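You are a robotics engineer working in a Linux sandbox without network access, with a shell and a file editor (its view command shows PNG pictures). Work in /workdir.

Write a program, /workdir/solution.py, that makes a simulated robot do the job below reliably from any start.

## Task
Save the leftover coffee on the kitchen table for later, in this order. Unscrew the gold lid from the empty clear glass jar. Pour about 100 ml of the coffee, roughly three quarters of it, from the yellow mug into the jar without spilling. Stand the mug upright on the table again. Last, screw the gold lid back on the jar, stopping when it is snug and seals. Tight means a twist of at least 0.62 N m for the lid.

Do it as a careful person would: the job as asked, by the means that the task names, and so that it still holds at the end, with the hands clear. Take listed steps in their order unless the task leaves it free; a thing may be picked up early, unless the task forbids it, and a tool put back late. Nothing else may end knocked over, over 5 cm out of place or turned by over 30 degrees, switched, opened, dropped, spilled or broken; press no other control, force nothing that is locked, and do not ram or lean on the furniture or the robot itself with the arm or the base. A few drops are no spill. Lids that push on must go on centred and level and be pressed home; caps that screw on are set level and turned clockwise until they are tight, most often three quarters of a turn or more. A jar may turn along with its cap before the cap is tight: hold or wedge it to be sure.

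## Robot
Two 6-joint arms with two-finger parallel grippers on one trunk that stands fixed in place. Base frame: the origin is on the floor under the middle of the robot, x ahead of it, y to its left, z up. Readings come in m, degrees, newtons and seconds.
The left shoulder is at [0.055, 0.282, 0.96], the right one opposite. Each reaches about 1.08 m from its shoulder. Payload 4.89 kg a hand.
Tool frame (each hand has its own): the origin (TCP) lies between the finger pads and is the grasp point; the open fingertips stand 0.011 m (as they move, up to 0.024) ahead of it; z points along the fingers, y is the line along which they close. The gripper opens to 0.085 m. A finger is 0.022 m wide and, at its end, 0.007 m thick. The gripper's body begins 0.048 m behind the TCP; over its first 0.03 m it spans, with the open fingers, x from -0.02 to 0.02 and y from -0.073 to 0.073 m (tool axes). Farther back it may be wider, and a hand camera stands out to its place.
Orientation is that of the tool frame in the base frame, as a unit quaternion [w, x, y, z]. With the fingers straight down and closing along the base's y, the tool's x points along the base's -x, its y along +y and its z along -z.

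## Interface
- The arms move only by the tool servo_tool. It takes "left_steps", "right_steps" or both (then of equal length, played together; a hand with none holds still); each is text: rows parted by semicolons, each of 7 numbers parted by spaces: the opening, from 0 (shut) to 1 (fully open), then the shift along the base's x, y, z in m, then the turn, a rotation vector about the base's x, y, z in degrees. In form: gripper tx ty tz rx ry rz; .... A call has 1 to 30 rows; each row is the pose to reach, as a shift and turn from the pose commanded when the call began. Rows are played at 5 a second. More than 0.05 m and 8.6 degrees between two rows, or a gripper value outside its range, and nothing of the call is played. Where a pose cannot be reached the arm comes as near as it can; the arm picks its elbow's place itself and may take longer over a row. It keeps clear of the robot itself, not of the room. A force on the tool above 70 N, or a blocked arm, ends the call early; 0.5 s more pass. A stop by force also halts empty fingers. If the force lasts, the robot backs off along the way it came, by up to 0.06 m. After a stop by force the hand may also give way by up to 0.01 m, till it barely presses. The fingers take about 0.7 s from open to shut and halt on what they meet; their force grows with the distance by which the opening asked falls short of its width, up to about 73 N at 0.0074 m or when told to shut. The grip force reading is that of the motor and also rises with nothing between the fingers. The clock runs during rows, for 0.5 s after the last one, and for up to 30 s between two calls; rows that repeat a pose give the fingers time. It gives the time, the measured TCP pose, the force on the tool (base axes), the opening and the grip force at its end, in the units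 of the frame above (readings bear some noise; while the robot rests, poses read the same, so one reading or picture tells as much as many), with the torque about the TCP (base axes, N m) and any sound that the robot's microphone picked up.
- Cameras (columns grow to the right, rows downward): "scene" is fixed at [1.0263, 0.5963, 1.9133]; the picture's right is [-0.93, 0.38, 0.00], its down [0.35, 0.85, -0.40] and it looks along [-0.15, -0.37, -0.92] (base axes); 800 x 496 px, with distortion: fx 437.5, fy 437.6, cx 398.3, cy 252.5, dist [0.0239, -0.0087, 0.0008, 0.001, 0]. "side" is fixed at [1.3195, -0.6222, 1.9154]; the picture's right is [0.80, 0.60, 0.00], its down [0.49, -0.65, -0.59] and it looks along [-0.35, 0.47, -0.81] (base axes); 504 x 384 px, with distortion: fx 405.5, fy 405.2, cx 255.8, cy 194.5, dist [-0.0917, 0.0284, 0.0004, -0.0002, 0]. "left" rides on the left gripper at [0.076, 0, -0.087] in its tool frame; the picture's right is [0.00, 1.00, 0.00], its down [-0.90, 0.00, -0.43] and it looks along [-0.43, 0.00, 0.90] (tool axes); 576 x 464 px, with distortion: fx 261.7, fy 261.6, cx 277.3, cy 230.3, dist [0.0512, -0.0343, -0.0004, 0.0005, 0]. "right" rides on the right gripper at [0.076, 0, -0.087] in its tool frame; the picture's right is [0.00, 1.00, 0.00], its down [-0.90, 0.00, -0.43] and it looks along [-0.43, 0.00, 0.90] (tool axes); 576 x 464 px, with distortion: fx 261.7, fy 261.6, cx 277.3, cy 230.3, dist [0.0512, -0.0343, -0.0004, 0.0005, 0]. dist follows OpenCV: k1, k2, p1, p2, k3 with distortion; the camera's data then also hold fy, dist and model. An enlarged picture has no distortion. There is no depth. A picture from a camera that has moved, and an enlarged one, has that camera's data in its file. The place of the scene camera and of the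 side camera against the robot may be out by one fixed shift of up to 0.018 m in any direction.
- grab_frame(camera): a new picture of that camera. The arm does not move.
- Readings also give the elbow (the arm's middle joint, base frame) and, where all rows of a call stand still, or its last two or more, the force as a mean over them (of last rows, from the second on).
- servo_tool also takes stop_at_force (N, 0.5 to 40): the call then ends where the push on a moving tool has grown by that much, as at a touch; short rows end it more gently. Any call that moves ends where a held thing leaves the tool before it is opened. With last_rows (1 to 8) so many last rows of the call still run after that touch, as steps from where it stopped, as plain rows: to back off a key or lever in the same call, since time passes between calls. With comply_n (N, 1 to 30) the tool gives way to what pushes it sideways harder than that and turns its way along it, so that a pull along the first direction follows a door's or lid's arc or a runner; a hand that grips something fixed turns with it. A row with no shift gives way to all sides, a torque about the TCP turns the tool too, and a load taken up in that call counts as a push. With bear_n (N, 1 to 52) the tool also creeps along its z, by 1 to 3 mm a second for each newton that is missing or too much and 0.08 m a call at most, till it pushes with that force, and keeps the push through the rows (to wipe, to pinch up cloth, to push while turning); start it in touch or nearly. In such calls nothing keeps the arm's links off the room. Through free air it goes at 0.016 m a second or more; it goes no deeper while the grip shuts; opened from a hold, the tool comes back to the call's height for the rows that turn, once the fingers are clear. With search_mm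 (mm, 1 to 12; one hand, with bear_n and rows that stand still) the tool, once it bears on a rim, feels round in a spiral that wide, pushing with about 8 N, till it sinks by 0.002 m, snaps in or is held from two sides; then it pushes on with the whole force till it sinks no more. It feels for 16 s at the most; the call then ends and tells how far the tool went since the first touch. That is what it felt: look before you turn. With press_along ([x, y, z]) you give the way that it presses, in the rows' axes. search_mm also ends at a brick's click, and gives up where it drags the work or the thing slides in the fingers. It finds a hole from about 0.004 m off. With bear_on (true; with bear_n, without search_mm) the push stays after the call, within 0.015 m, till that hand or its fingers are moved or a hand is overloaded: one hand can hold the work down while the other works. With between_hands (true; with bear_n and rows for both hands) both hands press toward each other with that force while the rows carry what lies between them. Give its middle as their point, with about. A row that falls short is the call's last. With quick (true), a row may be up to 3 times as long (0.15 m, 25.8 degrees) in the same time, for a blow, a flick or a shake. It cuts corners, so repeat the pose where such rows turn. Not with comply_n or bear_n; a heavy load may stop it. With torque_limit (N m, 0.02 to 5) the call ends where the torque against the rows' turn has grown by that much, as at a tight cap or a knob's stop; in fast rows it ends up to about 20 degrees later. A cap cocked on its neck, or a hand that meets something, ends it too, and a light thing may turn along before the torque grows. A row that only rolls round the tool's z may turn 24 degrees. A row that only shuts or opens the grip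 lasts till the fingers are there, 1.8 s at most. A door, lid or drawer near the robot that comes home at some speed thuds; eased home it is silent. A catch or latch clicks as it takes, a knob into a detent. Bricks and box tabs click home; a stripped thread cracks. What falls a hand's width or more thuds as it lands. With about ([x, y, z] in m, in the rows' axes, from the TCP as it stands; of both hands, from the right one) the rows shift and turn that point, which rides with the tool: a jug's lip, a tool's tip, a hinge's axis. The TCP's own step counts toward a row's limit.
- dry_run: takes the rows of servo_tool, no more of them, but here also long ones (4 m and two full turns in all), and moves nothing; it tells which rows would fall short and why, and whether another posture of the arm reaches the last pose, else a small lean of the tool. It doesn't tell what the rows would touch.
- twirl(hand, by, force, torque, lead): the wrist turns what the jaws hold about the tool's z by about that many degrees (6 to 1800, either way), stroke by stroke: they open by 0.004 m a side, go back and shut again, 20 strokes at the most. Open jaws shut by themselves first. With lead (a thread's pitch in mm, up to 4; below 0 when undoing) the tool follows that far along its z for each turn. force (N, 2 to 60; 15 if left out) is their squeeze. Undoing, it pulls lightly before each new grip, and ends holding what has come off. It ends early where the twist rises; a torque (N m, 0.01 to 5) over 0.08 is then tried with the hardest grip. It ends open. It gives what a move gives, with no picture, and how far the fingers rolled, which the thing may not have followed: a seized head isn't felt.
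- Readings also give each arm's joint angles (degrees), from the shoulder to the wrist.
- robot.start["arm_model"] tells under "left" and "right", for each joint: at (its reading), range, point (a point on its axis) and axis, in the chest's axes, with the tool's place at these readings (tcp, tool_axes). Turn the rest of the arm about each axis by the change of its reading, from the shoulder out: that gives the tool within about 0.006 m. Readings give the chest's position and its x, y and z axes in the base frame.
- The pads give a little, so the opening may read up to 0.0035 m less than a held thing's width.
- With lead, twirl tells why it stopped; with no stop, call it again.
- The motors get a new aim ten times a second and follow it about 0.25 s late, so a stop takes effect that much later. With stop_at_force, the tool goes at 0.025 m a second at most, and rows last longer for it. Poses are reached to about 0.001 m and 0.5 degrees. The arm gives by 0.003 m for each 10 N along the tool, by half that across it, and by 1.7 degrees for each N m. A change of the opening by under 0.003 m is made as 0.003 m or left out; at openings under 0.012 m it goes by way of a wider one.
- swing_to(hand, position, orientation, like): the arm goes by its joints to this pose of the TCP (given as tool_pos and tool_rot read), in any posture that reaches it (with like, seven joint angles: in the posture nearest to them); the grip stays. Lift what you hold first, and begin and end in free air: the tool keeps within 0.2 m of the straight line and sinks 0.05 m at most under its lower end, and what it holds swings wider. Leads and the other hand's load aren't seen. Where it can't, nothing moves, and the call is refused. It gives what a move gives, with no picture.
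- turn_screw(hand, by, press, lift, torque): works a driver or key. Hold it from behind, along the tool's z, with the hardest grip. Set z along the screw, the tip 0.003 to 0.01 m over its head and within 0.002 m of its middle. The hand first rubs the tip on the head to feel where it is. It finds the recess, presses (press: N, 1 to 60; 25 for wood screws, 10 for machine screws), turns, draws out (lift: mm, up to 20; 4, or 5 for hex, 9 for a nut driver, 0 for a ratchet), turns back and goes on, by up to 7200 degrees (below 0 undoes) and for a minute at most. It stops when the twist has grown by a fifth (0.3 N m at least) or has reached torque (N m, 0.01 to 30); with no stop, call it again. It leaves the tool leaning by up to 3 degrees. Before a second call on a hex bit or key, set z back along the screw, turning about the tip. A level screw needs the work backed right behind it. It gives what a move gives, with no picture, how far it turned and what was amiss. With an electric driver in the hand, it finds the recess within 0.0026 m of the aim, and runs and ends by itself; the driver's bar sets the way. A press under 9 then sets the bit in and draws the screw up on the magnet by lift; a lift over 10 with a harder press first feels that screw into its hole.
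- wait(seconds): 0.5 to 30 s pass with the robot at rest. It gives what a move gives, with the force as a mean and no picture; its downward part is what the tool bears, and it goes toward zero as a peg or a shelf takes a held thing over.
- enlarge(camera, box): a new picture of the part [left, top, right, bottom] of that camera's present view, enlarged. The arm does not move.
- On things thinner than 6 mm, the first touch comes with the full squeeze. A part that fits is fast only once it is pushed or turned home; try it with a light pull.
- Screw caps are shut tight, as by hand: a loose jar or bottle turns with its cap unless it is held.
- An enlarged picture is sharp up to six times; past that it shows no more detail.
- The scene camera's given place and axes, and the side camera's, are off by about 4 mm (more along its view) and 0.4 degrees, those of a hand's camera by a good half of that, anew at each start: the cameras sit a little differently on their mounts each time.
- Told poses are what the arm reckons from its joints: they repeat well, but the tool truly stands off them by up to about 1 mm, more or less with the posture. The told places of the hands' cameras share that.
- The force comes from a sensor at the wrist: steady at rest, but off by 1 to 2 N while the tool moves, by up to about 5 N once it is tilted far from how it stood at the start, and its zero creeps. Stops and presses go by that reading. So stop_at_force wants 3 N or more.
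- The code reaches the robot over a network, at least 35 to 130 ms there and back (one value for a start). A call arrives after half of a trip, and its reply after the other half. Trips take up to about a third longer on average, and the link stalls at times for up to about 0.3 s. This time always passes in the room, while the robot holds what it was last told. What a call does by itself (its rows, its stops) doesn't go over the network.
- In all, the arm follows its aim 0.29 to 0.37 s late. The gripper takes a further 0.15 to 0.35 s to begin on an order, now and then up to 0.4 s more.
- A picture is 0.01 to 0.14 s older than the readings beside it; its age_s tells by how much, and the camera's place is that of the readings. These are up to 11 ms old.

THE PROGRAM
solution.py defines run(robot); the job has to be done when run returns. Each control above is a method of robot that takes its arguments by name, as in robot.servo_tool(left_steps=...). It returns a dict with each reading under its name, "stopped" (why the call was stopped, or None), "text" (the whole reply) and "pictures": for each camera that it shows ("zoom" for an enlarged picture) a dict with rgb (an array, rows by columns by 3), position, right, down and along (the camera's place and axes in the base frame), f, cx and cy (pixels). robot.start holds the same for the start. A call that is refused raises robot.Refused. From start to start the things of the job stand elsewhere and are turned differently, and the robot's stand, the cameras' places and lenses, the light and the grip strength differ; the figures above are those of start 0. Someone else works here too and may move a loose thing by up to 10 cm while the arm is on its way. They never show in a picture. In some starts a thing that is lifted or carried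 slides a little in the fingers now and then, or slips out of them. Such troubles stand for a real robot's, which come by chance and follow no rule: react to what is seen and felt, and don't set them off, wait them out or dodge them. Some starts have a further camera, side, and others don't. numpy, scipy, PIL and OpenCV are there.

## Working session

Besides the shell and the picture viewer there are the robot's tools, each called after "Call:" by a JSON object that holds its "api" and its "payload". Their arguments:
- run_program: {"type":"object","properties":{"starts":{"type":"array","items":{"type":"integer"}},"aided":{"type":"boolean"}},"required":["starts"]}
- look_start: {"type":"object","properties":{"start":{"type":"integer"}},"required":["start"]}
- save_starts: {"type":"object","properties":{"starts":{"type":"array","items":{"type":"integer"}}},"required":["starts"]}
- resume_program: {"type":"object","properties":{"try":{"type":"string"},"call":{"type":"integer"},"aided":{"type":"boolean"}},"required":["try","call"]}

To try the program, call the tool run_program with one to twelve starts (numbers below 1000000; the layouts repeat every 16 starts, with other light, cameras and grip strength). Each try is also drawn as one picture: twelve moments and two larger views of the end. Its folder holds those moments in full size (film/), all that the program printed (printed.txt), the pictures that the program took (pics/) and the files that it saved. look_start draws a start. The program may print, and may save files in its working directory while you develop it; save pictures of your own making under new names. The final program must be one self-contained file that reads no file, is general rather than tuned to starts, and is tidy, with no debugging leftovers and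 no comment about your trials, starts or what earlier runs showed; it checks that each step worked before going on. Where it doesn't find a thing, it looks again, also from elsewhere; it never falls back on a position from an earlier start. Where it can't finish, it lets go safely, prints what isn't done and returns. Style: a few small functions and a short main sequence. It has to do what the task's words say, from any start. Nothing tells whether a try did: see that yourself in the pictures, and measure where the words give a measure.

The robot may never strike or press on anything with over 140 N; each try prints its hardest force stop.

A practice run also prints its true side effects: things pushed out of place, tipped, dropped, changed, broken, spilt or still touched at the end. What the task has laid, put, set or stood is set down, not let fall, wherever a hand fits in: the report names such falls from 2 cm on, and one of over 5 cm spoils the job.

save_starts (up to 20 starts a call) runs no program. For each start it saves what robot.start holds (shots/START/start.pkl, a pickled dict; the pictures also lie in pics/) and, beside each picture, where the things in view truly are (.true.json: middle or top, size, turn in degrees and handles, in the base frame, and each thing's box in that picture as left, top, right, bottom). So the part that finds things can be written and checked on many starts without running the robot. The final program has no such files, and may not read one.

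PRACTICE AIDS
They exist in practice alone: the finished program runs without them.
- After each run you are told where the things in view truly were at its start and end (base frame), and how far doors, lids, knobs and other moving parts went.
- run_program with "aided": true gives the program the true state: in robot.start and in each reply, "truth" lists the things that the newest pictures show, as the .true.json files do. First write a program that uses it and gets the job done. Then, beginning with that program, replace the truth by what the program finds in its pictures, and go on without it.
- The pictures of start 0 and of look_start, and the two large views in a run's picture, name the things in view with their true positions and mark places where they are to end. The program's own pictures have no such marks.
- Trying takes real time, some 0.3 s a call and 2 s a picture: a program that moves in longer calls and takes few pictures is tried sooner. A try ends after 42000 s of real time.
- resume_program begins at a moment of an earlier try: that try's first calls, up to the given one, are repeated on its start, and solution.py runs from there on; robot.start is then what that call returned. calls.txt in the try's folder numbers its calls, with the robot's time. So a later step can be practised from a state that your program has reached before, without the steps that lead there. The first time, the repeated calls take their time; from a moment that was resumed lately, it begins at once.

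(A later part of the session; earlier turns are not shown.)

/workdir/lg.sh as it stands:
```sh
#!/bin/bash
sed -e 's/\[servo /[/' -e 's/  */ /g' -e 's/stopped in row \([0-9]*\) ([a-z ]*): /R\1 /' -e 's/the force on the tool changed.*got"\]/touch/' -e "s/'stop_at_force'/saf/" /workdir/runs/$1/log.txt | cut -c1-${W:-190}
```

```bash
cd /workdir; ls runs | tail -5; for s in 42 34; do echo "--- $s"; W=150 ./lg.sh 022_start$s | tail -12; done; for s in 33 42 35 34; do echo "--- $s"; ./lg.sh 022_start$s | grep -E "HELD|jar_ml|find_circle (rim|coffee|ring)|find_fingers|REFUSED|out of reach" | cut -c1-110; done
```

```text
021_start1
022_start33
022_start34
022_start35
022_start42
--- 42
[r t=220.7] p=[0.7859 0.067 0.8561] f=[ 1.1 -0.8 0. ] mz=0.68 o=0.0619 jar[0.785,0.068,0.8] -6/0 lid[0.786,0.068,0.845] -6/0 mug[0.871,-0.009,0.8] 131
[r t=222.2] p=[0.7859 0.067 0.856 ] f=[ 0.6 -0.6 0. ] mz=0.8 o=0.0619 jar[0.785,0.068,0.8] -6/0 lid[0.786,0.068,0.845] -8/0 mug[0.871,-0.009,0.8] 131/
[r t=223.6] p=[0.7858 0.0669 0.856 ] f=[ 0.1 -0.3 0. ] mz=0.92 o=0.0619 jar[0.785,0.068,0.8] -7/0 lid[0.786,0.068,0.845] -11/0 mug[0.871,-0.009,0.8] 1
[r t=225.1] p=[0.7858 0.0669 0.856 ] f=[ 0.1 -0.4 0. ] mz=0.02 o=0.0847 jar[0.786,0.068,0.8] -5/0 lid[0.786,0.068,0.845] -9/0 mug[0.871,-0.009,0.8] 13
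[r t=226.9] p=[0.7845 0.0662 1.0185] f=[-0.2 0. 0.1] mz=0.02 o=0.0847 ['right hand out of reach, approached as far as the arm can: row 6 (row 6: joint
== give_up
[r t=228.0] p=[0.7845 0.0661 1.018 ] f=[0.1 0.5 0.3] mz=0.02 o=0.0847 jar[0.786,0.068,0.8] -5/0 lid[0.786,0.068,0.845] -9/0 mug[0.871,-0.009,0.8] 131/
[r t=228.8] p=[0.7833 0.065 1.0269] f=[ 0.1 -0.1 0. ] mz=0.01 o=0.0847 ['right hand out of reach, approached as far as the arm can: row 1 (row 1: join
[l t=229.7] p=[0.7826 0.0687 0.8196] f=[ 0.4 -0.7 -2.7] mz=0.06 o=0.072 jar[0.785,0.068,0.809] -4/0 lid[0.785,0.068,0.854] -8/0 mug[0.871,-0.009,0.8] 
[l t=231.5] p=[0.7831 0.0684 0.8105] f=[-0.3 -0.4 0.5] mz=0.06 o=0.072 {saf: 4} ["R6 touch jar[0.786,0.068,0.8] -4/1 lid[0.786,0.067,0.845] -8/1 mug[0
[l t=232.9] p=[0.7831 0.0684 0.8105] f=[ 0.1 -0.9 1. ] mz=0.12 o=0.0851 jar[0.786,0.068,0.8] -4/2 lid[0.787,0.067,0.845] -8/2 mug[0.871,-0.009,0.8] 13
[l t=234.8] p=[0.6299 0.1101 0.8521] f=[ 0.7 -0.7 0.8] mz=0.07 o=0.0851 jar[0.786,0.068,0.8] -4/2 lid[0.787,0.067,0.845] -8/2 mug[0.871,-0.009,0.8] 13
--- 34
[wait r t=258.0] p=[0.7974 0.0613 0.8523] f=[ 1.2 -0.1 0.8] mz=-0.47 o=0.0617 {'seconds': 1} jar[0.797,0.06,0.8] 176/0 lid[0.798,0.061,0.845] -73/0 mu
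[r t=259.5] p=[0.7973 0.0612 0.8524] f=[-1.3 -1.2 2.2] mz=0.31 o=0.0617 jar[0.797,0.06,0.8] 175/0 lid[0.798,0.06,0.845] -74/0 mug[0.87,-0.061,0.8] 133
[r t=260.8] p=[0.7973 0.0612 0.8522] f=[-1.2 -0.8 2.9] mz=0.82 o=0.0617 jar[0.797,0.06,0.8] 174/0 lid[0.798,0.06,0.845] -77/0 mug[0.87,-0.061,0.8] 133
[r t=262.5] p=[0.7973 0.0612 0.8526] f=[-0.7 -0.4 0.4] mz=0.02 o=0.0853 jar[0.798,0.06,0.8] 175/0 lid[0.798,0.061,0.845] -75/0 mug[0.87,-0.061,0.8] 13
[r t=264.4] p=[0.7956 0.0607 1.0018] f=[ 0.3 0.1 -0.9] mz=0.01 o=0.0853 ['right hand out of reach, approached as far as the arm can: row 6 (row 6: joi
== give_up
[r t=265.5] p=[0.7955 0.0606 1.0016] f=[ 0.4 -0.3 -0.6] mz=0.02 o=0.0853 jar[0.797,0.06,0.8] 175/0 lid[0.798,0.06,0.845] -75/0 mug[0.87,-0.061,0.8] 13
[r t=266.4] p=[0.7938 0.06 1.0109] f=[-0.4 -0.7 0.1] mz=0.01 o=0.0853 ['right hand out of reach, approached as far as the arm can: row 1 (row 1: joint
[l t=267.4] p=[0.793 0.0617 0.819 ] f=[-3.5 1.6 -8.1] mz=-0.05 o=0.0719 jar[0.797,0.061,0.81] 177/0 lid[0.797,0.061,0.855] -74/0 mug[0.87,-0.061,0.8] 
[l t=268.6] p=[0.7933 0.0613 0.8165] f=[-2.8 2.3 -4.6] mz=-0.14 o=0.0719 {saf: 4} ["R3 touch jar[0.795,0.061,0.8] -177/0 lid[0.795,0.061,0.845] -68/0 
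[l t=270.4] p=[0.7933 0.0613 0.8164] f=[-2.6 1.9 -5.3] mz=-0.12 o=0.0853 jar[0.795,0.061,0.8] -177/0 lid[0.795,0.061,0.846] -68/0 mug[0.87,-0.061,0.8]
[l t=272.3] p=[0.6408 0.1034 0.8587] f=[-2.3 1.9 -4.9] mz=-0.15 o=0.0853 jar[0.795,0.061,0.8] -177/0 lid[0.795,0.061,0.846] -68/0 mug[0.87,-0.061,0.8]
--- 33
 find_fingers [-1.1 0.3 -3.2] 0.57
 find_circle coffee [ 0.8294 -0.0174 0.791 ] 0.92
 find_fingers [ 2.2 -0.3 -3.6] 0.68
 find_circle coffee [ 0.829 -0.0201 0.791 ] 0.88
 find_fingers [ 2.2 -0.6 -3.6] 0.48
 find_fingers [-0.6 -0.3 -3.5] 0.54
 find_fingers [-5.9 3.1 4. ] 0.43
 find_fingers [ 2.1 -0.5 -3.7] 0.47
 find_fingers [-0.3 0. -4.3] 0.41
 find_fingers [-12.4 6.7 12.3] 0.35
 find_fingers [-1.3 1. -1.9] 0.65
 find_circle coffee [ 0.83 -0.0211 0.791 ] 0.84
 find_fingers [-1.6 0.8 -2.1] 0.62
 find_circle coffee [ 0.8298 -0.0204 0.7938] 0.83
 find_circle rim [ 0.8285 -0.0181 0.9775] 0.44
 find_circle coffee [ 0.8286 -0.0199 0.9225] 0.69
 HELD ml=129.5 pitch=56.7 rim=[ 0.0116 -0.0014 -0.0222]
 find_circle ring [0.7318 0.0686 0.829 ] 0.77
 find_circle ring [0.732 0.0687 0.829 ] 0.77
 find_circle ring [0.7324 0.0678 0.847 ] 0.75
 jar_ml 97.8 0.74
 find_circle rim [ 0.8294 -0.0219 0.9764] 0.42
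 find_circle coffee [ 0.8283 -0.0221 0.8905] 0.41
 HELD ml=27.0 pitch=56.4 rim=[ 0.0112 -0.0011 -0.022 ]
 find_fingers [-2.1 1. -1.3] 0.64
 find_circle rim [ 0.8304 -0.0219 0.8474] 0.73
 find_circle coffee [ 0.8292 -0.0229 0.7831] 0.79
 find_fingers [ 1.7 -0.4 -3.4] 0.39
 find_circle ring [0.7324 0.0676 0.829 ] 0.78
 find_fingers [-1.2 0.6 -0.6] 0.38
 find_circle ring [0.7324 0.0679 0.829 ] 0.75
 find_fingers [-9.7 4.8 8.2] 0.33
 find_circle ring [0.7324 0.0668 0.829 ] 0.8
 find_fingers [ 1.3 -0.4 -3.4] 0.7
--- 42
 find_fingers [-4.6 2.8 3.1] 0.4
 find_circle coffee [ 0.8875 -0.02 0.791 ] 0.75
 find_fingers [ 1.6 0.5 -3.1] 0.68
 find_circle coffee [ 0.8796 -0.0194 0.791 ] 0.9
 find_fingers [ 1.6 -0.4 -2.2] 0.57
 find_fingers [ 1.5 0.2 -3.2] 0.55
 find_fingers [ 1.6 0.6 -2.7] 0.51
 find_fingers [ 1.3 0.7 -3.1] 0.57
 find_fingers [ 1.9 0.5 -2.6] 0.44
 find_fingers [-5.9 4.3 6.7] 0.33
 find_fingers [-2.8 -1. -0. ] 0.67
 find_circle coffee [ 0.8815 -0.0202 0.791 ] 0.87
 find_fingers [-3.1 -1. 0.4] 0.67
 find_circle coffee [ 0.8809 -0.0201 0.7947] 0.87
 find_circle rim [ 0.8823 -0.0184 0.9801] 0.43
 find_circle coffee [ 0.8826 -0.0198 0.925 ] 0.71
 HELD ml=129.2 pitch=56.0 rim=[ 0.0149 -0.0011 -0.0228]
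 find_circle ring [0.7861 0.0677 0.829 ] 0.96
 find_circle ring [0.786 0.0678 0.829 ] 0.96
 find_circle ring [0.7869 0.0652 0.847 ] 0.85
 jar_ml 99.2 0.75
 find_circle rim [ 0.8812 -0.0204 0.9752] 0.41
 find_circle coffee [ 0.8804 -0.0205 0.8901] 0.47
 HELD ml=29.6 pitch=55.7 rim=[ 0.0143 -0.001 -0.022 ]
 find_fingers [-4.4 -1.3 0. ] 0.73
 find_circle rim [ 0.8838 -0.0212 0.8479] 0.72
 find_circle coffee [ 0.8829 -0.0222 0.7842] 0.79
 find_fingers [ 2.4 0.4 -2.7] 0.48
 find_circle ring [0.7857 0.0675 0.829 ] 0.87
 find_fingers [ 2.4 0.2 -2.8] 0.42
 find_circle ring [0.7857 0.0675 0.829 ] 0.89
 find_fingers [-5.7 4.2 7. ] 0.32
 find_circle ring [0.786 0.0677 0.829 ] 0.9
 find_fingers [ 1.4 0.6 -2.8] 0.7
[r t=226.9] p=[0.7845 0.0662 1.0185] f=[-0.2 0. 0.1] mz=0.02 o=0.0847 ['right hand out of reach, approached as
[r t=228.8] p=[0.7833 0.065 1.0269] f=[ 0.1 -0.1 0. ] mz=0.01 o=0.0847 ['right hand out of reach, approached a
--- 35
 find_fingers [-0.2 -0.5 2.7] 0.61
 find_circle coffee [ 0.8324 -0.0173 0.791 ] 0.94
 find_fingers [ 2. -0.5 2.8] 0.73
 find_circle coffee [ 0.8304 -0.0196 0.791 ] 0.9
 find_fingers [-0. -0.8 2.2] 0.42
 find_fingers [-1.8 0.8 5.5] 0.45
 find_fingers [ 2.8 -1.2 1.2] 0.51
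 find_fingers [ 2.4 -1.1 2.7] 0.41
 find_fingers [ 1.4 -0.8 2.5] 0.4
 find_fingers [ 5.7 -2.9 -2.5] 0.35
 find_fingers [-0.3 -0.2 1. ] 0.63
 find_circle coffee [ 0.8297 -0.0212 0.791 ] 0.86
 find_fingers [-0.6 -0.2 1.3] 0.6
 find_circle coffee [ 0.8296 -0.0209 0.7914] 0.84
 find_circle rim [ 0.8305 -0.0198 0.9775] 0.43
 find_circle coffee [ 0.8297 -0.0207 0.9224] 0.68
 HELD ml=129.3 pitch=55.1 rim=[ 0.0141 -0.001 -0.0209]
 find_circle ring [0.6897 0.0916 0.829 ] 0.96
 find_circle ring [0.6899 0.0917 0.829 ] 0.97
 find_circle ring [0.6903 0.0911 0.847 ] 0.93
 jar_ml 102.4 0.81
 find_circle rim [ 0.8293 -0.0211 0.9771] 0.44
 find_circle coffee [ 0.8286 -0.0212 0.8912] 0.38
 HELD ml=26.9 pitch=55.1 rim=[ 0.0139 -0.0011 -0.021 ]
 find_fingers [ 0. -0.1 1.1] 0.65
 find_circle rim [ 0.8304 -0.021 0.8469] 0.68
 find_circle coffee [ 0.8293 -0.0217 0.7793] 0.78
 find_fingers [-0.4 -0.6 3.1] 0.41
 find_circle ring [0.689 0.0935 0.829 ] 0.92
 find_fingers [ 1.2 -0.7 3. ] 0.42
 find_circle ring [0.6891 0.0933 0.829 ] 0.91
 find_fingers [-5.7 2.4 11.1] 0.4
 find_circle ring [0.6899 0.0942 0.829 ] 0.91
 find_fingers [-2.3 0.7 6.5] 0.49
--- 34
 find_fingers [-2.9 4. 6.6] 0.43
 find_circle coffee [ 0.8897 -0.0731 0.791 ] 0.76
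 find_fingers [3.3 1.4 0.4] 0.71
 find_circle coffee [ 0.8792 -0.0688 0.791 ] 0.89
 find_fingers [ 3.7 0.3 -0.3] 0.49
 find_fingers [-1.1 3. 4.3] 0.48
 find_fingers [ 3. 0.5 -0.7] 0.43
 find_fingers [ 3.2 0.6 -0.4] 0.5
 find_fingers [ 3.4 0.6 -0.1] 0.46
 find_fingers [-3.5 4.2 7.5] 0.4
 find_fingers [2.7 0.2 0.2] 0.68
 find_circle coffee [ 0.8807 -0.0713 0.791 ] 0.87
 find_fingers [2.1 0. 0.7] 0.65
 find_circle coffee [ 0.8798 -0.0703 0.795 ] 0.84
 find_circle rim [ 0.8803 -0.0694 0.9786] 0.38
 find_circle coffee [ 0.8801 -0.0705 0.9244] 0.7
 HELD ml=132.2 pitch=55.7 rim=[ 0.0133 -0.0008 -0.0227]
 find_circle ring [0.7942 0.0619 0.829 ] 0.81
 find_circle ring [0.794 0.0621 0.829 ] 0.82
 find_circle ring [0.7944 0.0578 0.847 ] 0.56
 jar_ml 86.6 0.77
 find_circle ring [0.795 0.059 0.829] 0.82
 find_circle ring [0.7949 0.0589 0.829 ] 0.81
 find_circle ring [0.796 0.0561 0.847 ] 0.68
 jar_ml 95.3 0.76
 find_circle rim [ 0.8804 -0.0712 0.977 ] 0.42
 find_circle coffee [ 0.8817 -0.074 0.8923] 0.38
 HELD ml=30.7 pitch=57.9 rim=[ 0.0125 -0.001 -0.0225]
 find_fingers [ 2.7 0.2 -0.1] 0.67
 find_circle rim [ 0.8814 -0.0721 0.847 ] 0.75
 find_circle coffee [ 0.8803 -0.073 0.7828] 0.79
 find_fingers [2.9 0.8 0.2] 0.5
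 find_circle ring [0.7963 0.0609 0.829 ] 0.93
 find_fingers [2.8 1. 0. ] 0.45
 find_circle ring [0.7964 0.0607 0.829 ] 0.92
 find_fingers [-4. 4.2 7.9] 0.38
 find_circle ring [0.7967 0.0614 0.829 ] 0.89
 find_fingers [3.4 0.7 0.2] 0.66
[r t=264.4] p=[0.7956 0.0607 1.0018] f=[ 0.3 0.1 -0.9] mz=0.01 o=0.0853 ['right hand out of reach, approached 
[r t=266.4] p=[0.7938 0.06 1.0109] f=[-0.4 -0.7 0.1] mz=0.01 o=0.0853 ['right hand out of reach, approached as
```

```bash
cd /workdir && for s in 33 42 35 34; do echo "--- $s"; W=400 ./lg.sh 022_start$s | sed -n '/== tighten/,$p' | sed -e 's/ mug\[.*//' -e "s/{'bear_n': 5, 'torque_limit': 0.6}/BT/" -e 's/p=\[[0-9. -]* \([0-9.]*\) *\]/z=\1/' | grep -vE "o=0.073[0-9]? " | head -16 | cut -c1-260; done; grep -m1 "torque grew" runs/022_start34/log.txt | cut -c100-600
```

```text
--- 33
== tighten
[r t=213.6] z=0.8634 f=[-0.4 3.1 5.9] mz=0.07 o=0.0629 BT jar[0.733,0.067,0.8] -177/0 lid[0.733,0.067,0.847] 85/0
[r t=219.4] z=0.8609 f=[ 0. 3.3 -0.1] mz=0.02 o=0.0624 jar[0.733,0.067,0.8] -177/0 lid[0.733,0.067,0.847] 85/0
[r t=223.1] z=0.8597 f=[-0.6 2.2 4.7] mz=0.07 o=0.0624 BT jar[0.733,0.067,0.8] -177/0 lid[0.733,0.067,0.846] -4/0
[r t=229.5] z=0.8574 f=[0.6 2.7 2. ] mz=0.01 o=0.0624 jar[0.733,0.067,0.8] -177/0 lid[0.733,0.067,0.846] -4/0
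[r t=233.1] z=0.8567 f=[0. 0.8 0.4] mz=-0.82 o=0.0624 BT ['R15 the torque grew by the amount asked; the commanded pose is now the measured one'] jar[0.733,0.067,0.8] -177/0 lid[0.733,0.067,0.845] -83/0
[wait r t=234.7] z=0.8567 f=[ 0.6 0.3 -0.1] mz=-0.85 o=0.0624 {'seconds': 1} jar[0.733,0.067,0.8] -177/0 lid[0.733,0.067,0.845] -83/0
[r t=236.4] z=0.8567 f=[0.1 0.5 0. ] mz=0.01 o=0.0853 jar[0.733,0.067,0.8] -178/0 lid[0.733,0.066,0.845] -85/0
[r t=238.3] z=1.0366 f=[ 0. -0.3 -0.7] mz=-0.01 o=0.0853 jar[0.733,0.067,0.8] -178/0 lid[0.733,0.066,0.845] -85/0
[r t=241.6] z=1.0799 f=[ 0.7 0.2 -0.8] mz=0.0 o=0.0853 jar[0.733,0.066,0.8] -178/0 lid[0.733,0.066,0.845] -85/0
[l t=243.1] z=0.8106 f=[ 0.5 -2.4 2.1] mz=0.31 o=0.0853 jar[0.734,0.066,0.8] -178/2 lid[0.735,0.065,0.845] -84/2
[l t=245.1] z=0.8535 f=[ 0.9 -1.8 2.3] mz=0.21 o=0.0853 jar[0.734,0.066,0.8] -178/2 lid[0.735,0.065,0.845] -84/2
[l t=246.8] z=1.0001 f=[ 0.8 -1.8 1.6] mz=0.21 o=0.0853 jar[0.734,0.066,0.8] -178/2 lid[0.735,0.065,0.845] -84/2
--- 42
== tighten
[r t=198.0] z=0.8632 f=[-0.5 -0.4 3.7] mz=0.07 o=0.0623 BT jar[0.786,0.068,0.8] -4/1 lid[0.786,0.067,0.847] 175/1
[r t=203.8] z=0.8606 f=[ 0.2 -0.2 -0.1] mz=0.01 o=0.0629 jar[0.786,0.068,0.8] -4/1 lid[0.786,0.067,0.847] 175/1
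[r t=207.5] z=0.8594 f=[-0.2 -0.8 4.4] mz=0.08 o=0.0629 BT jar[0.786,0.068,0.8] -4/1 lid[0.786,0.067,0.846] 85/1
[r t=213.5] z=0.8572 f=[ 0.3 -0.3 -0.1] mz=0.03 o=0.0619 jar[0.785,0.068,0.8] -4/1 lid[0.786,0.067,0.846] 85/1
[r t=217.7] z=0.8561 f=[ 0.8 -0.8 1. ] mz=0.06 o=0.0619 BT ['R16 the torque grew by the amount asked; the commanded pose is now the measured one'] jar[0.785,0.068,0.8] -5/0 lid[0.786,0.068,0.845] -4/0
[wait r t=219.2] z=0.8561 f=[ 0.3 -0.5 0.7] mz=0.04 o=0.0619 {'seconds': 1} jar[0.785,0.068,0.8] -5/0 lid[0.786,0.068,0.845] -4/0
[r t=220.7] z=0.8561 f=[ 1.1 -0.8 0. ] mz=0.68 o=0.0619 jar[0.785,0.068,0.8] -6/0 lid[0.786,0.068,0.845] -6/0
[r t=222.2] z= f=[ 0.6 -0.6 0. ] mz=0.8 o=0.0619 jar[0.785,0.068,0.8] -6/0 lid[0.786,0.068,0.845] -8/0
[r t=223.6] z= f=[ 0.1 -0.3 0. ] mz=0.92 o=0.0619 jar[0.785,0.068,0.8] -7/0 lid[0.786,0.068,0.845] -11/0
[r t=225.1] z= f=[ 0.1 -0.4 0. ] mz=0.02 o=0.0847 jar[0.786,0.068,0.8] -5/0 lid[0.786,0.068,0.845] -9/0
[r t=226.9] z=1.0185 f=[-0.2 0. 0.1] mz=0.02 o=0.0847 ['right hand out of reach, approached as far as the arm can: row 6 (row 6: joint 3 at its end (1 is at the shoulder); short by 0.018 m and 0.0 degrees)'] jar[0.785,0.068,0.8] -5/0 lid[0.786,0.068,0.845] -9/
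== give_up
[r t=228.0] z= f=[0.1 0.5 0.3] mz=0.02 o=0.0847 jar[0.786,0.068,0.8] -5/0 lid[0.786,0.068,0.845] -9/0
[r t=228.8] z=1.0269 f=[ 0.1 -0.1 0. ] mz=0.01 o=0.0847 ['right hand out of reach, approached as far as the arm can: row 1 (row 1: joint 3 at its end (1 is at the shoulder); short by 0.021 m and 0.0 degrees)'] jar[0.785,0.068,0.8] -5/0 lid[0.786,0.068,0.845] -
[l t=229.7] z=0.8196 f=[ 0.4 -0.7 -2.7] mz=0.06 o=0.072 jar[0.785,0.068,0.809] -4/0 lid[0.785,0.068,0.854] -8/0
--- 35
== tighten
[r t=194.9] z=0.8634 f=[-0.2 -0.2 3.9] mz=0.08 o=0.0615 BT jar[0.691,0.093,0.8] -89/1 lid[0.69,0.094,0.848] 94/1
[r t=200.5] z=0.8633 f=[ 0. -0.9 0.2] mz=0.0 o=0.0629 jar[0.691,0.093,0.8] -89/1 lid[0.69,0.094,0.848] 94/1
[r t=204.5] z=0.8624 f=[-2.2 -2.6 16.2] mz=0.07 o=0.0629 BT jar[0.691,0.093,0.8] -89/1 lid[0.691,0.094,0.847] 4/1
[r t=209.5] z=0.8625 f=[-0.3 -0.2 0.1] mz=-0.01 o=0.0615 jar[0.691,0.093,0.8] -89/1 lid[0.69,0.094,0.847] 4/1
[r t=213.2] z=0.8618 f=[ 0.1 -2. 0.2] mz=0.05 o=0.0615 BT jar[0.691,0.093,0.8] -89/1 lid[0.691,0.094,0.846] -86/1
[r t=218.8] z=0.8621 f=[-0.2 -0.2 2.2] mz=0.0 o=0.0629 jar[0.691,0.093,0.8] -89/1 lid[0.691,0.094,0.846] -86/1
[r t=222.2] z=0.8616 f=[-0.1 1.5 0.7] mz=-0.55 o=0.0629 BT ['R14 the torque grew by the amount asked; the commanded pose is now the measured one'] jar[0.691,0.093,0.8] -89/1 lid[0.691,0.093,0.845] -157/1
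[wait r t=223.8] z=0.8617 f=[-0.2 1.1 0.1] mz=-0.62 o=0.0629 {'seconds': 1} jar[0.691,0.093,0.8] -89/1 lid[0.691,0.093,0.845] -157/1
[r t=225.2] z=0.8617 f=[-0.6 -0.6 0.7] mz=0.15 o=0.0629 jar[0.691,0.093,0.8] -90/1 lid[0.691,0.093,0.845] -159/1
[r t=226.5] z=0.8617 f=[-0.4 -0.7 0.3] mz=0.86 o=0.0629 jar[0.691,0.093,0.8] -91/1 lid[0.691,0.093,0.845] -161/1
[r t=228.2] z=0.8617 f=[-0.2 -0.2 -0.1] mz=0.0 o=0.0853 jar[0.691,0.093,0.8] -90/1 lid[0.691,0.093,0.845] -159/1
[r t=230.2] z=1.0415 f=[-0.2 -0.5 0.1] mz=-0.01 o=0.0853 jar[0.691,0.093,0.8] -90/1 lid[0.691,0.093,0.845] -159/1
[r t=233.5] z=1.0796 f=[ 0.2 -0.4 0.7] mz=0.0 o=0.0853 jar[0.691,0.093,0.8] -90/1 lid[0.691,0.093,0.845] -159/1
[l t=235.1] z=0.8102 f=[ 0.1 -3.7 -0.7] mz=0.49 o=0.0847 jar[0.69,0.093,0.8] -90/2 lid[0.689,0.094,0.845] -159/2
[l t=237.0] z=0.8534 f=[ 0.8 -3.7 -0.8] mz=0.46 o=0.0847 jar[0.69,0.093,0.8] -90/2 lid[0.689,0.094,0.845] -159/2
--- 34
== tighten
[r t=237.0] z=0.8578 f=[-1. 0.4 4.4] mz=0.09 o=0.0617 BT jar[0.798,0.06,0.8] 176/0 lid[0.798,0.061,0.847] 93/0
[r t=243.1] z=0.8561 f=[ 0.5 -0.7 -0.4] mz=0.05 o=0.0629 jar[0.798,0.061,0.8] 176/0 lid[0.798,0.061,0.847] 93/0
[r t=247.0] z= f=[ 0. -0.1 4.5] mz=0.08 o=0.0629 BT jar[0.798,0.06,0.8] 176/0 lid[0.798,0.061,0.846] 4/0
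[r t=252.9] z=0.8534 f=[-0.6 -0.1 2.5] mz=0.0 o=0.0617 jar[0.797,0.061,0.8] 176/0 lid[0.798,0.061,0.846] 3/0
[r t=256.4] z=0.8525 f=[-0.3 0. 0.5] mz=-0.42 o=0.0617 BT ['R14 the torque grew by the amount asked; the commanded pose is now the measured one'] jar[0.798,0.06,0.8] 176/0 lid[0.798,0.06,0.845] -73/0
[wait r t=258.0] z=0.8523 f=[ 1.2 -0.1 0.8] mz=-0.47 o=0.0617 {'seconds': 1} jar[0.797,0.06,0.8] 176/0 lid[0.798,0.061,0.845] -73/0
[r t=259.5] z=0.8524 f=[-1.3 -1.2 2.2] mz=0.31 o=0.0617 jar[0.797,0.06,0.8] 175/0 lid[0.798,0.06,0.845] -74/0
[r t=260.8] z=0.8522 f=[-1.2 -0.8 2.9] mz=0.82 o=0.0617 jar[0.797,0.06,0.8] 174/0 lid[0.798,0.06,0.845] -77/0
[r t=262.5] z=0.8526 f=[-0.7 -0.4 0.4] mz=0.02 o=0.0853 jar[0.798,0.06,0.8] 175/0 lid[0.798,0.061,0.845] -75/0
[r t=264.4] z=1.0018 f=[ 0.3 0.1 -0.9] mz=0.01 o=0.0853 ['right hand out of reach, approached as far as the arm can: row 6 (row 6: joint 3 at its end (1 is at the shoulder); short by 0.031 m and 0.0 degrees)'] jar[0.797,0.06,0.8] 175/0 lid[0.798,0.06,0.845] -7
== give_up
[r t=265.5] z=1.0016 f=[ 0.4 -0.3 -0.6] mz=0.02 o=0.0853 jar[0.797,0.06,0.8] 175/0 lid[0.798,0.06,0.845] -75/0
[r t=266.4] z=1.0109 f=[-0.4 -0.7 0.1] mz=0.01 o=0.0853 ['right hand out of reach, approached as far as the arm can: row 1 (row 1: joint 3 at its end (1 is at the shoulder); short by 0.021 m and 0.0 degrees)'] jar[0.797,0.06,0.8] 175/0 lid[0.798,0.061,0.845] -
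[l t=267.4] z= f=[-3.5 1.6 -8.1] mz=-0.05 o=0.0719 jar[0.797,0.061,0.81] 177/0 lid[0.797,0.061,0.855] -74/0
[l t=268.6] z=0.8165 f=[-2.8 2.3 -4.6] mz=-0.14 o=0.0719 {saf: 4} ["R3 touch jar[0.795,0.061,0.8] -177/0 lid[0.795,0.061,0.845] -68/0
ue_limit': 0.6} ['stopped in row 14 (right hand): the torque grew by the amount asked; the commanded pose is now the measured one'] jar[0.798,0.06,0.8] 176/0 lid[0.798,0.06,0.845] -73/0 mug[0.87,-0.061,0.8] 133/0
```

```bash
cd /workdir && W=400 ./lg.sh 022_start34 | sed -n '/== take_mug/,/== seat_lid/p' | grep -vE "find_|pic" | sed -e 's/ lid\[[^ ]* [^ ]*//' | cut -c1-150 | head -60
```

```text
== take_mug
[l t=96.7] p=[ 0.8611 -0.0436 0.9593] f=[ 0.2 1.1 -0.1] mz=-0.04 o=0.0849 jar[0.795,0.063,0.8] 179/1 mug[0.87,-0.058,0.8] 130/0
[l t=98.5] p=[ 0.8687 -0.0551 0.8841] f=[-1.3 1.2 -0.5] mz=0.04 o=0.0849 jar[0.795,0.063,0.8] 179/1 mug[0.87,-0.058,0.8] 130/0
[l t=102.0] p=[ 0.8807 -0.0714 0.8229] f=[-1.3 0.8 -0.7] mz=0.06 o=0.0849 {saf: 8} jar[0.795,0.063,0.8] 179/1 mug[0.87,-0.058,0.8] 130/0
[l t=104.3] p=[ 0.8806 -0.0714 0.823 ] f=[-1.4 0.8 -0.5] mz=0.06 o=0.0732 jar[0.795,0.063,0.8] 179/1 mug[0.87,-0.058,0.8] 130/0
[l t=107.2] p=[ 0.881 -0.0716 0.9524] f=[-0.6 0.8 -4.8] mz=-0.01 o=0.0732 jar[0.795,0.063,0.8] 179/1 mug[0.871,-0.059,0.929] 130/0
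 HELD ml=132.2 pitch=55.7 rim=[ 0.0133 -0.0008 -0.0227]
== hold_jar
[l t=113.0] p=[0.808 0.1494 0.995 ] f=[-0.2 0.1 -3.7] mz=-0.01 o=0.0732 jar[0.795,0.063,0.8] 179/1 mug[0.812,0.177,0.987] 85/40
[r t=116.7] p=[0.6215 0.0474 0.9497] f=[ 0.6 4. -1.4] mz=-0.64 o=0.0853 jar[0.795,0.063,0.8] 179/1 mug[0.812,0.177,0.988] 85/40
[r t=118.6] p=[0.7267 0.0565 0.8249] f=[ 0.9 3.9 -1.8] mz=-0.59 o=0.0853 jar[0.795,0.063,0.8] 179/1 mug[0.812,0.177,0.988] 85/40
[r t=122.2] p=[0.7911 0.0608 0.8107] f=[ 1.2 4.4 -1.9] mz=-0.67 o=0.0853 {saf: 8} jar[0.795,0.063,0.8] 179/1 mug[0.812,0.177,0.988] 85/40
[r t=124.8] p=[0.7911 0.0609 0.8106] f=[ 1.1 4.3 -1.3] mz=-0.65 o=0.0728 jar[0.796,0.06,0.8] 177/0 mug[0.812,0.177,0.988] 85/40
[r t=126.3] p=[0.7913 0.0609 0.8278] f=[ 1.5 4.2 -4.2] mz=-0.66 o=0.0728 jar[0.796,0.06,0.807] 176/1 mug[0.812,0.177,0.988] 85/40
== tip_out
[l t=129.3] p=[0.8023 0.1066 0.9087] f=[ 0. 0. -3.3] mz=-0.02 o=0.0732 jar[0.796,0.06,0.807] 176/1 mug[0.807,0.135,0.905] 86/48
[l t=133.0] p=[0.8022 0.107 0.9089] f=[-0.1 0.5 -2.3] mz=-0.03 o=0.0728 jar[0.796,0.061,0.808] 176/1 mug[0.806,0.135,0.905] 86/48
[l t=135.1] p=[0.8079 0.149 0.9956] f=[ 0.3 0.2 -2.5] mz=-0.02 o=0.0728 jar[0.796,0.06,0.808] 176/1 mug[0.812,0.176,0.988] 85/40
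[r t=136.0] p=[0.7913 0.061 0.8284] f=[ 0.9 4.3 -4.5] mz=-0.65 o=0.0728 jar[0.796,0.06,0.808] 176/1 mug[0.812,0.176,0.988] 85/40
[r t=137.7] p=[0.7912 0.0607 0.821 ] f=[ 1.4 3.9 -1. ] mz=-0.63 o=0.0728 {saf: 4} ["R5 touch jar[0.796,0.06,0.8] 176/1 mug[0.812,0.176,0.988] 85/40
[r t=139.2] p=[0.7912 0.0608 0.8209] f=[ 1. 4. -1.4] mz=-0.63 o=0.0853 jar[0.796,0.06,0.8] 176/0 mug[0.812,0.176,0.988] 85/40
[r t=141.1] p=[0.6333 0.0472 0.8635] f=[ 1.7 4. -1.8] mz=-0.63 o=0.0853 jar[0.796,0.06,0.8] 176/0 mug[0.812,0.176,0.988] 85/40
 jar_ml 86.6 0.77
[r t=142.9] p=[0.633 0.0474 1.0014] f=[ 1.2 4.1 -2.1] mz=-0.63 o=0.0853 jar[0.796,0.06,0.8] 176/0 mug[0.812,0.176,0.988] 85/40
== hold_jar
[l t=143.9] p=[0.8092 0.1472 0.995 ] f=[ 0.2 0.3 -2.1] mz=-0.02 o=0.0728 jar[0.796,0.06,0.8] 176/0 mug[0.813,0.175,0.987] 85/40
[r t=145.6] p=[0.622 0.0456 0.9494] f=[ 1.3 4. -2. ] mz=-0.61 o=0.0853 jar[0.796,0.06,0.8] 176/0 mug[0.813,0.175,0.987] 85/40
[r t=147.6] p=[0.7275 0.0534 0.8252] f=[ 0.7 4. -1.4] mz=-0.64 o=0.0853 jar[0.796,0.06,0.8] 176/0 mug[0.813,0.175,0.987] 85/40
[r t=151.2] p=[0.7924 0.0589 0.8099] f=[ 0.6 3.9 -1.7] mz=-0.62 o=0.0853 {saf: 8} jar[0.796,0.06,0.8] 176/0 mug[0.813,0.175,0.987] 85/40
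[r t=153.5] p=[0.7924 0.059 0.8103] f=[ 0.3 3.9 -1.2] mz=-0.61 o=0.0728 jar[0.797,0.059,0.8] 175/1 mug[0.813,0.175,0.987] 85/40
[r t=155.0] p=[0.7926 0.059 0.8275] f=[ 1. 4. -4.8] mz=-0.62 o=0.0728 jar[0.797,0.058,0.818] 175/1 mug[0.813,0.175,0.987] 85/40
== tip_out
[l t=158.8] p=[0.803 0.101 0.9104] f=[-0.9 -0.3 -2.9] mz=-0.09 o=0.0728 jar[0.797,0.059,0.818] 175/1 mug[0.807,0.129,0.915] 90/64
[l t=161.7] p=[0.8026 0.1007 0.9086] f=[-0.5 -0.7 -4. ] mz=-0.05 o=0.0728 jar[0.797,0.058,0.818] 175/1 mug[0.807,0.129,0.913] 89/64
[l t=163.8] p=[0.8104 0.1478 0.9959] f=[-0.4 0.6 -2.8] mz=-0.03 o=0.0728 jar[0.797,0.059,0.818] 175/1 mug[0.814,0.175,0.988] 85/40
[r t=164.7] p=[0.7916 0.0587 0.8283] f=[ 1.5 4. -4.6] mz=-0.62 o=0.0728 jar[0.796,0.058,0.818] 175/1 mug[0.814,0.175,0.988] 85/40
[r t=167.1] p=[0.7927 0.0589 0.8106] f=[ 1.9 4.5 -2.2] mz=-0.66 o=0.0728 {saf: 4} ["R9 touch jar[0.797,0.059,0.801] 175/1 mug[0.813,0.175,0.988] 85/40
[r t=168.6] p=[0.7928 0.0589 0.8105] f=[ 1.2 4. -1.4] mz=-0.62 o=0.0853 jar[0.797,0.059,0.8] 175/0 mug[0.813,0.175,0.988] 85/40
[r t=170.5] p=[0.6344 0.046 0.8515] f=[ 1.5 4.5 -1.7] mz=-0.69 o=0.0853 jar[0.797,0.059,0.8] 175/0 mug[0.813,0.175,0.988] 85/40
 jar_ml 95.3 0.76
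[r t=172.4] p=[0.6342 0.0462 1.0015] f=[ 1.5 3.5 -1.9] mz=-0.57 o=0.0853 jar[0.797,0.059,0.8] 175/0 mug[0.813,0.175,0.988] 85/40
[swing r t=177.0] p=[ 0.5806 -0.2602 1.08 ] f=[ 0.1 1.9 -0.2] mz=-0.09 o=0.0853 jar[0.797,0.059,0.8] 175/0 mug[0.813,0.175,0.988] 85/40
[l t=180.3] p=[ 0.8811 -0.0736 0.9514] f=[-1.1 1. -3.4] mz=0.01 o=0.0728 jar[0.797,0.059,0.8] 175/0 mug[0.871,-0.062,0.927] 133/2
 HELD ml=30.7 pitch=57.9 rim=[ 0.0125 -0.001 -0.0225]
[l t=183.9] p=[ 0.8809 -0.0727 0.9513] f=[-0.9 1.1 -4.2] mz=0.01 o=0.0728 jar[0.797,0.059,0.8] 175/0 mug[0.87,-0.061,0.928] 133/0
[l t=186.2] p=[ 0.8811 -0.0725 0.8408] f=[-1.1 0.4 -3.6] mz=0.08 o=0.0728 jar[0.797,0.059,0.8] 175/0 mug[0.87,-0.061,0.817] 133/0
[l t=188.6] p=[ 0.8812 -0.0732 0.8236] f=[-1. 1.6 -2.5] mz=0.01 o=0.0728 {saf: 4} ["R9 touch jar[0.797,0.059,0.8] 175/0 mug[0.87,-0.061,0.8] 133/0
[l t=190.1] p=[ 0.8812 -0.0732 0.8236] f=[-0.4 1.2 -0.7] mz=-0.03 o=0.0853 jar[0.797,0.059,0.8] 175/0 mug[0.87,-0.061,0.8] 133/0
[l t=192.0] p=[ 0.8277 -0.0069 0.9785] f=[-0.6 1.3 -1.2] mz=-0.03 o=0.0853 jar[0.797,0.059,0.8] 175/0 mug[0.87,-0.061,0.8] 133/0
[l t=194.0] p=[ 0.8626 -0.0448 0.9605] f=[-0.7 1.4 0. ] mz=-0.02 o=0.0853 jar[0.797,0.059,0.8] 175/0 mug[0.87,-0.061,0.8] 133/0
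[swing l t=199.2] p=[0.5799 0.2598 1.0797] f=[-2.5 1.8 -5.6] mz=-0.14 o=0.0853 jar[0.797,0.059,0.8] 175/0 mug[0.87,-0.061,0.8] 133/0
== hold_jar
[r t=201.9] p=[0.7766 0.0338 0.9593] f=[0. 1.1 0. ] mz=-0.04 o=0.0853 jar[0.797,0.059,0.8] 175/0 mug[0.87,-0.061,0.8] 133/0
[l t=204.7] p=[0.6303 0.1075 0.9504] f=[-2.9 1.7 -4.9] mz=-0.09 o=0.0853 jar[0.797,0.059,0.8] 175/0 mug[0.87,-0.061,0.8] 133/0
[l t=206.6] p=[0.7307 0.0796 0.8251] f=[-3.2 1.5 -4.2] mz=-0.06 o=0.0853 jar[0.797,0.059,0.8] 175/0 mug[0.87,-0.061,0.8] 133/0
[l t=210.3] p=[0.793 0.0612 0.8095] f=[-3.2 1.7 -5.2] mz=-0.09 o=0.0853 {saf: 8} jar[0.797,0.059,0.8] 175/0 mug[0.87,-0.061,0.8] 133/0
[l t=212.5] p=[0.7929 0.0611 0.8096] f=[-3.4 0.5 -4.9] mz=0.08 o=0.0725 jar[0.797,0.06,0.8] 176/0 mug[0.87,-0.061,0.8] 133/0
== seat_lid
```

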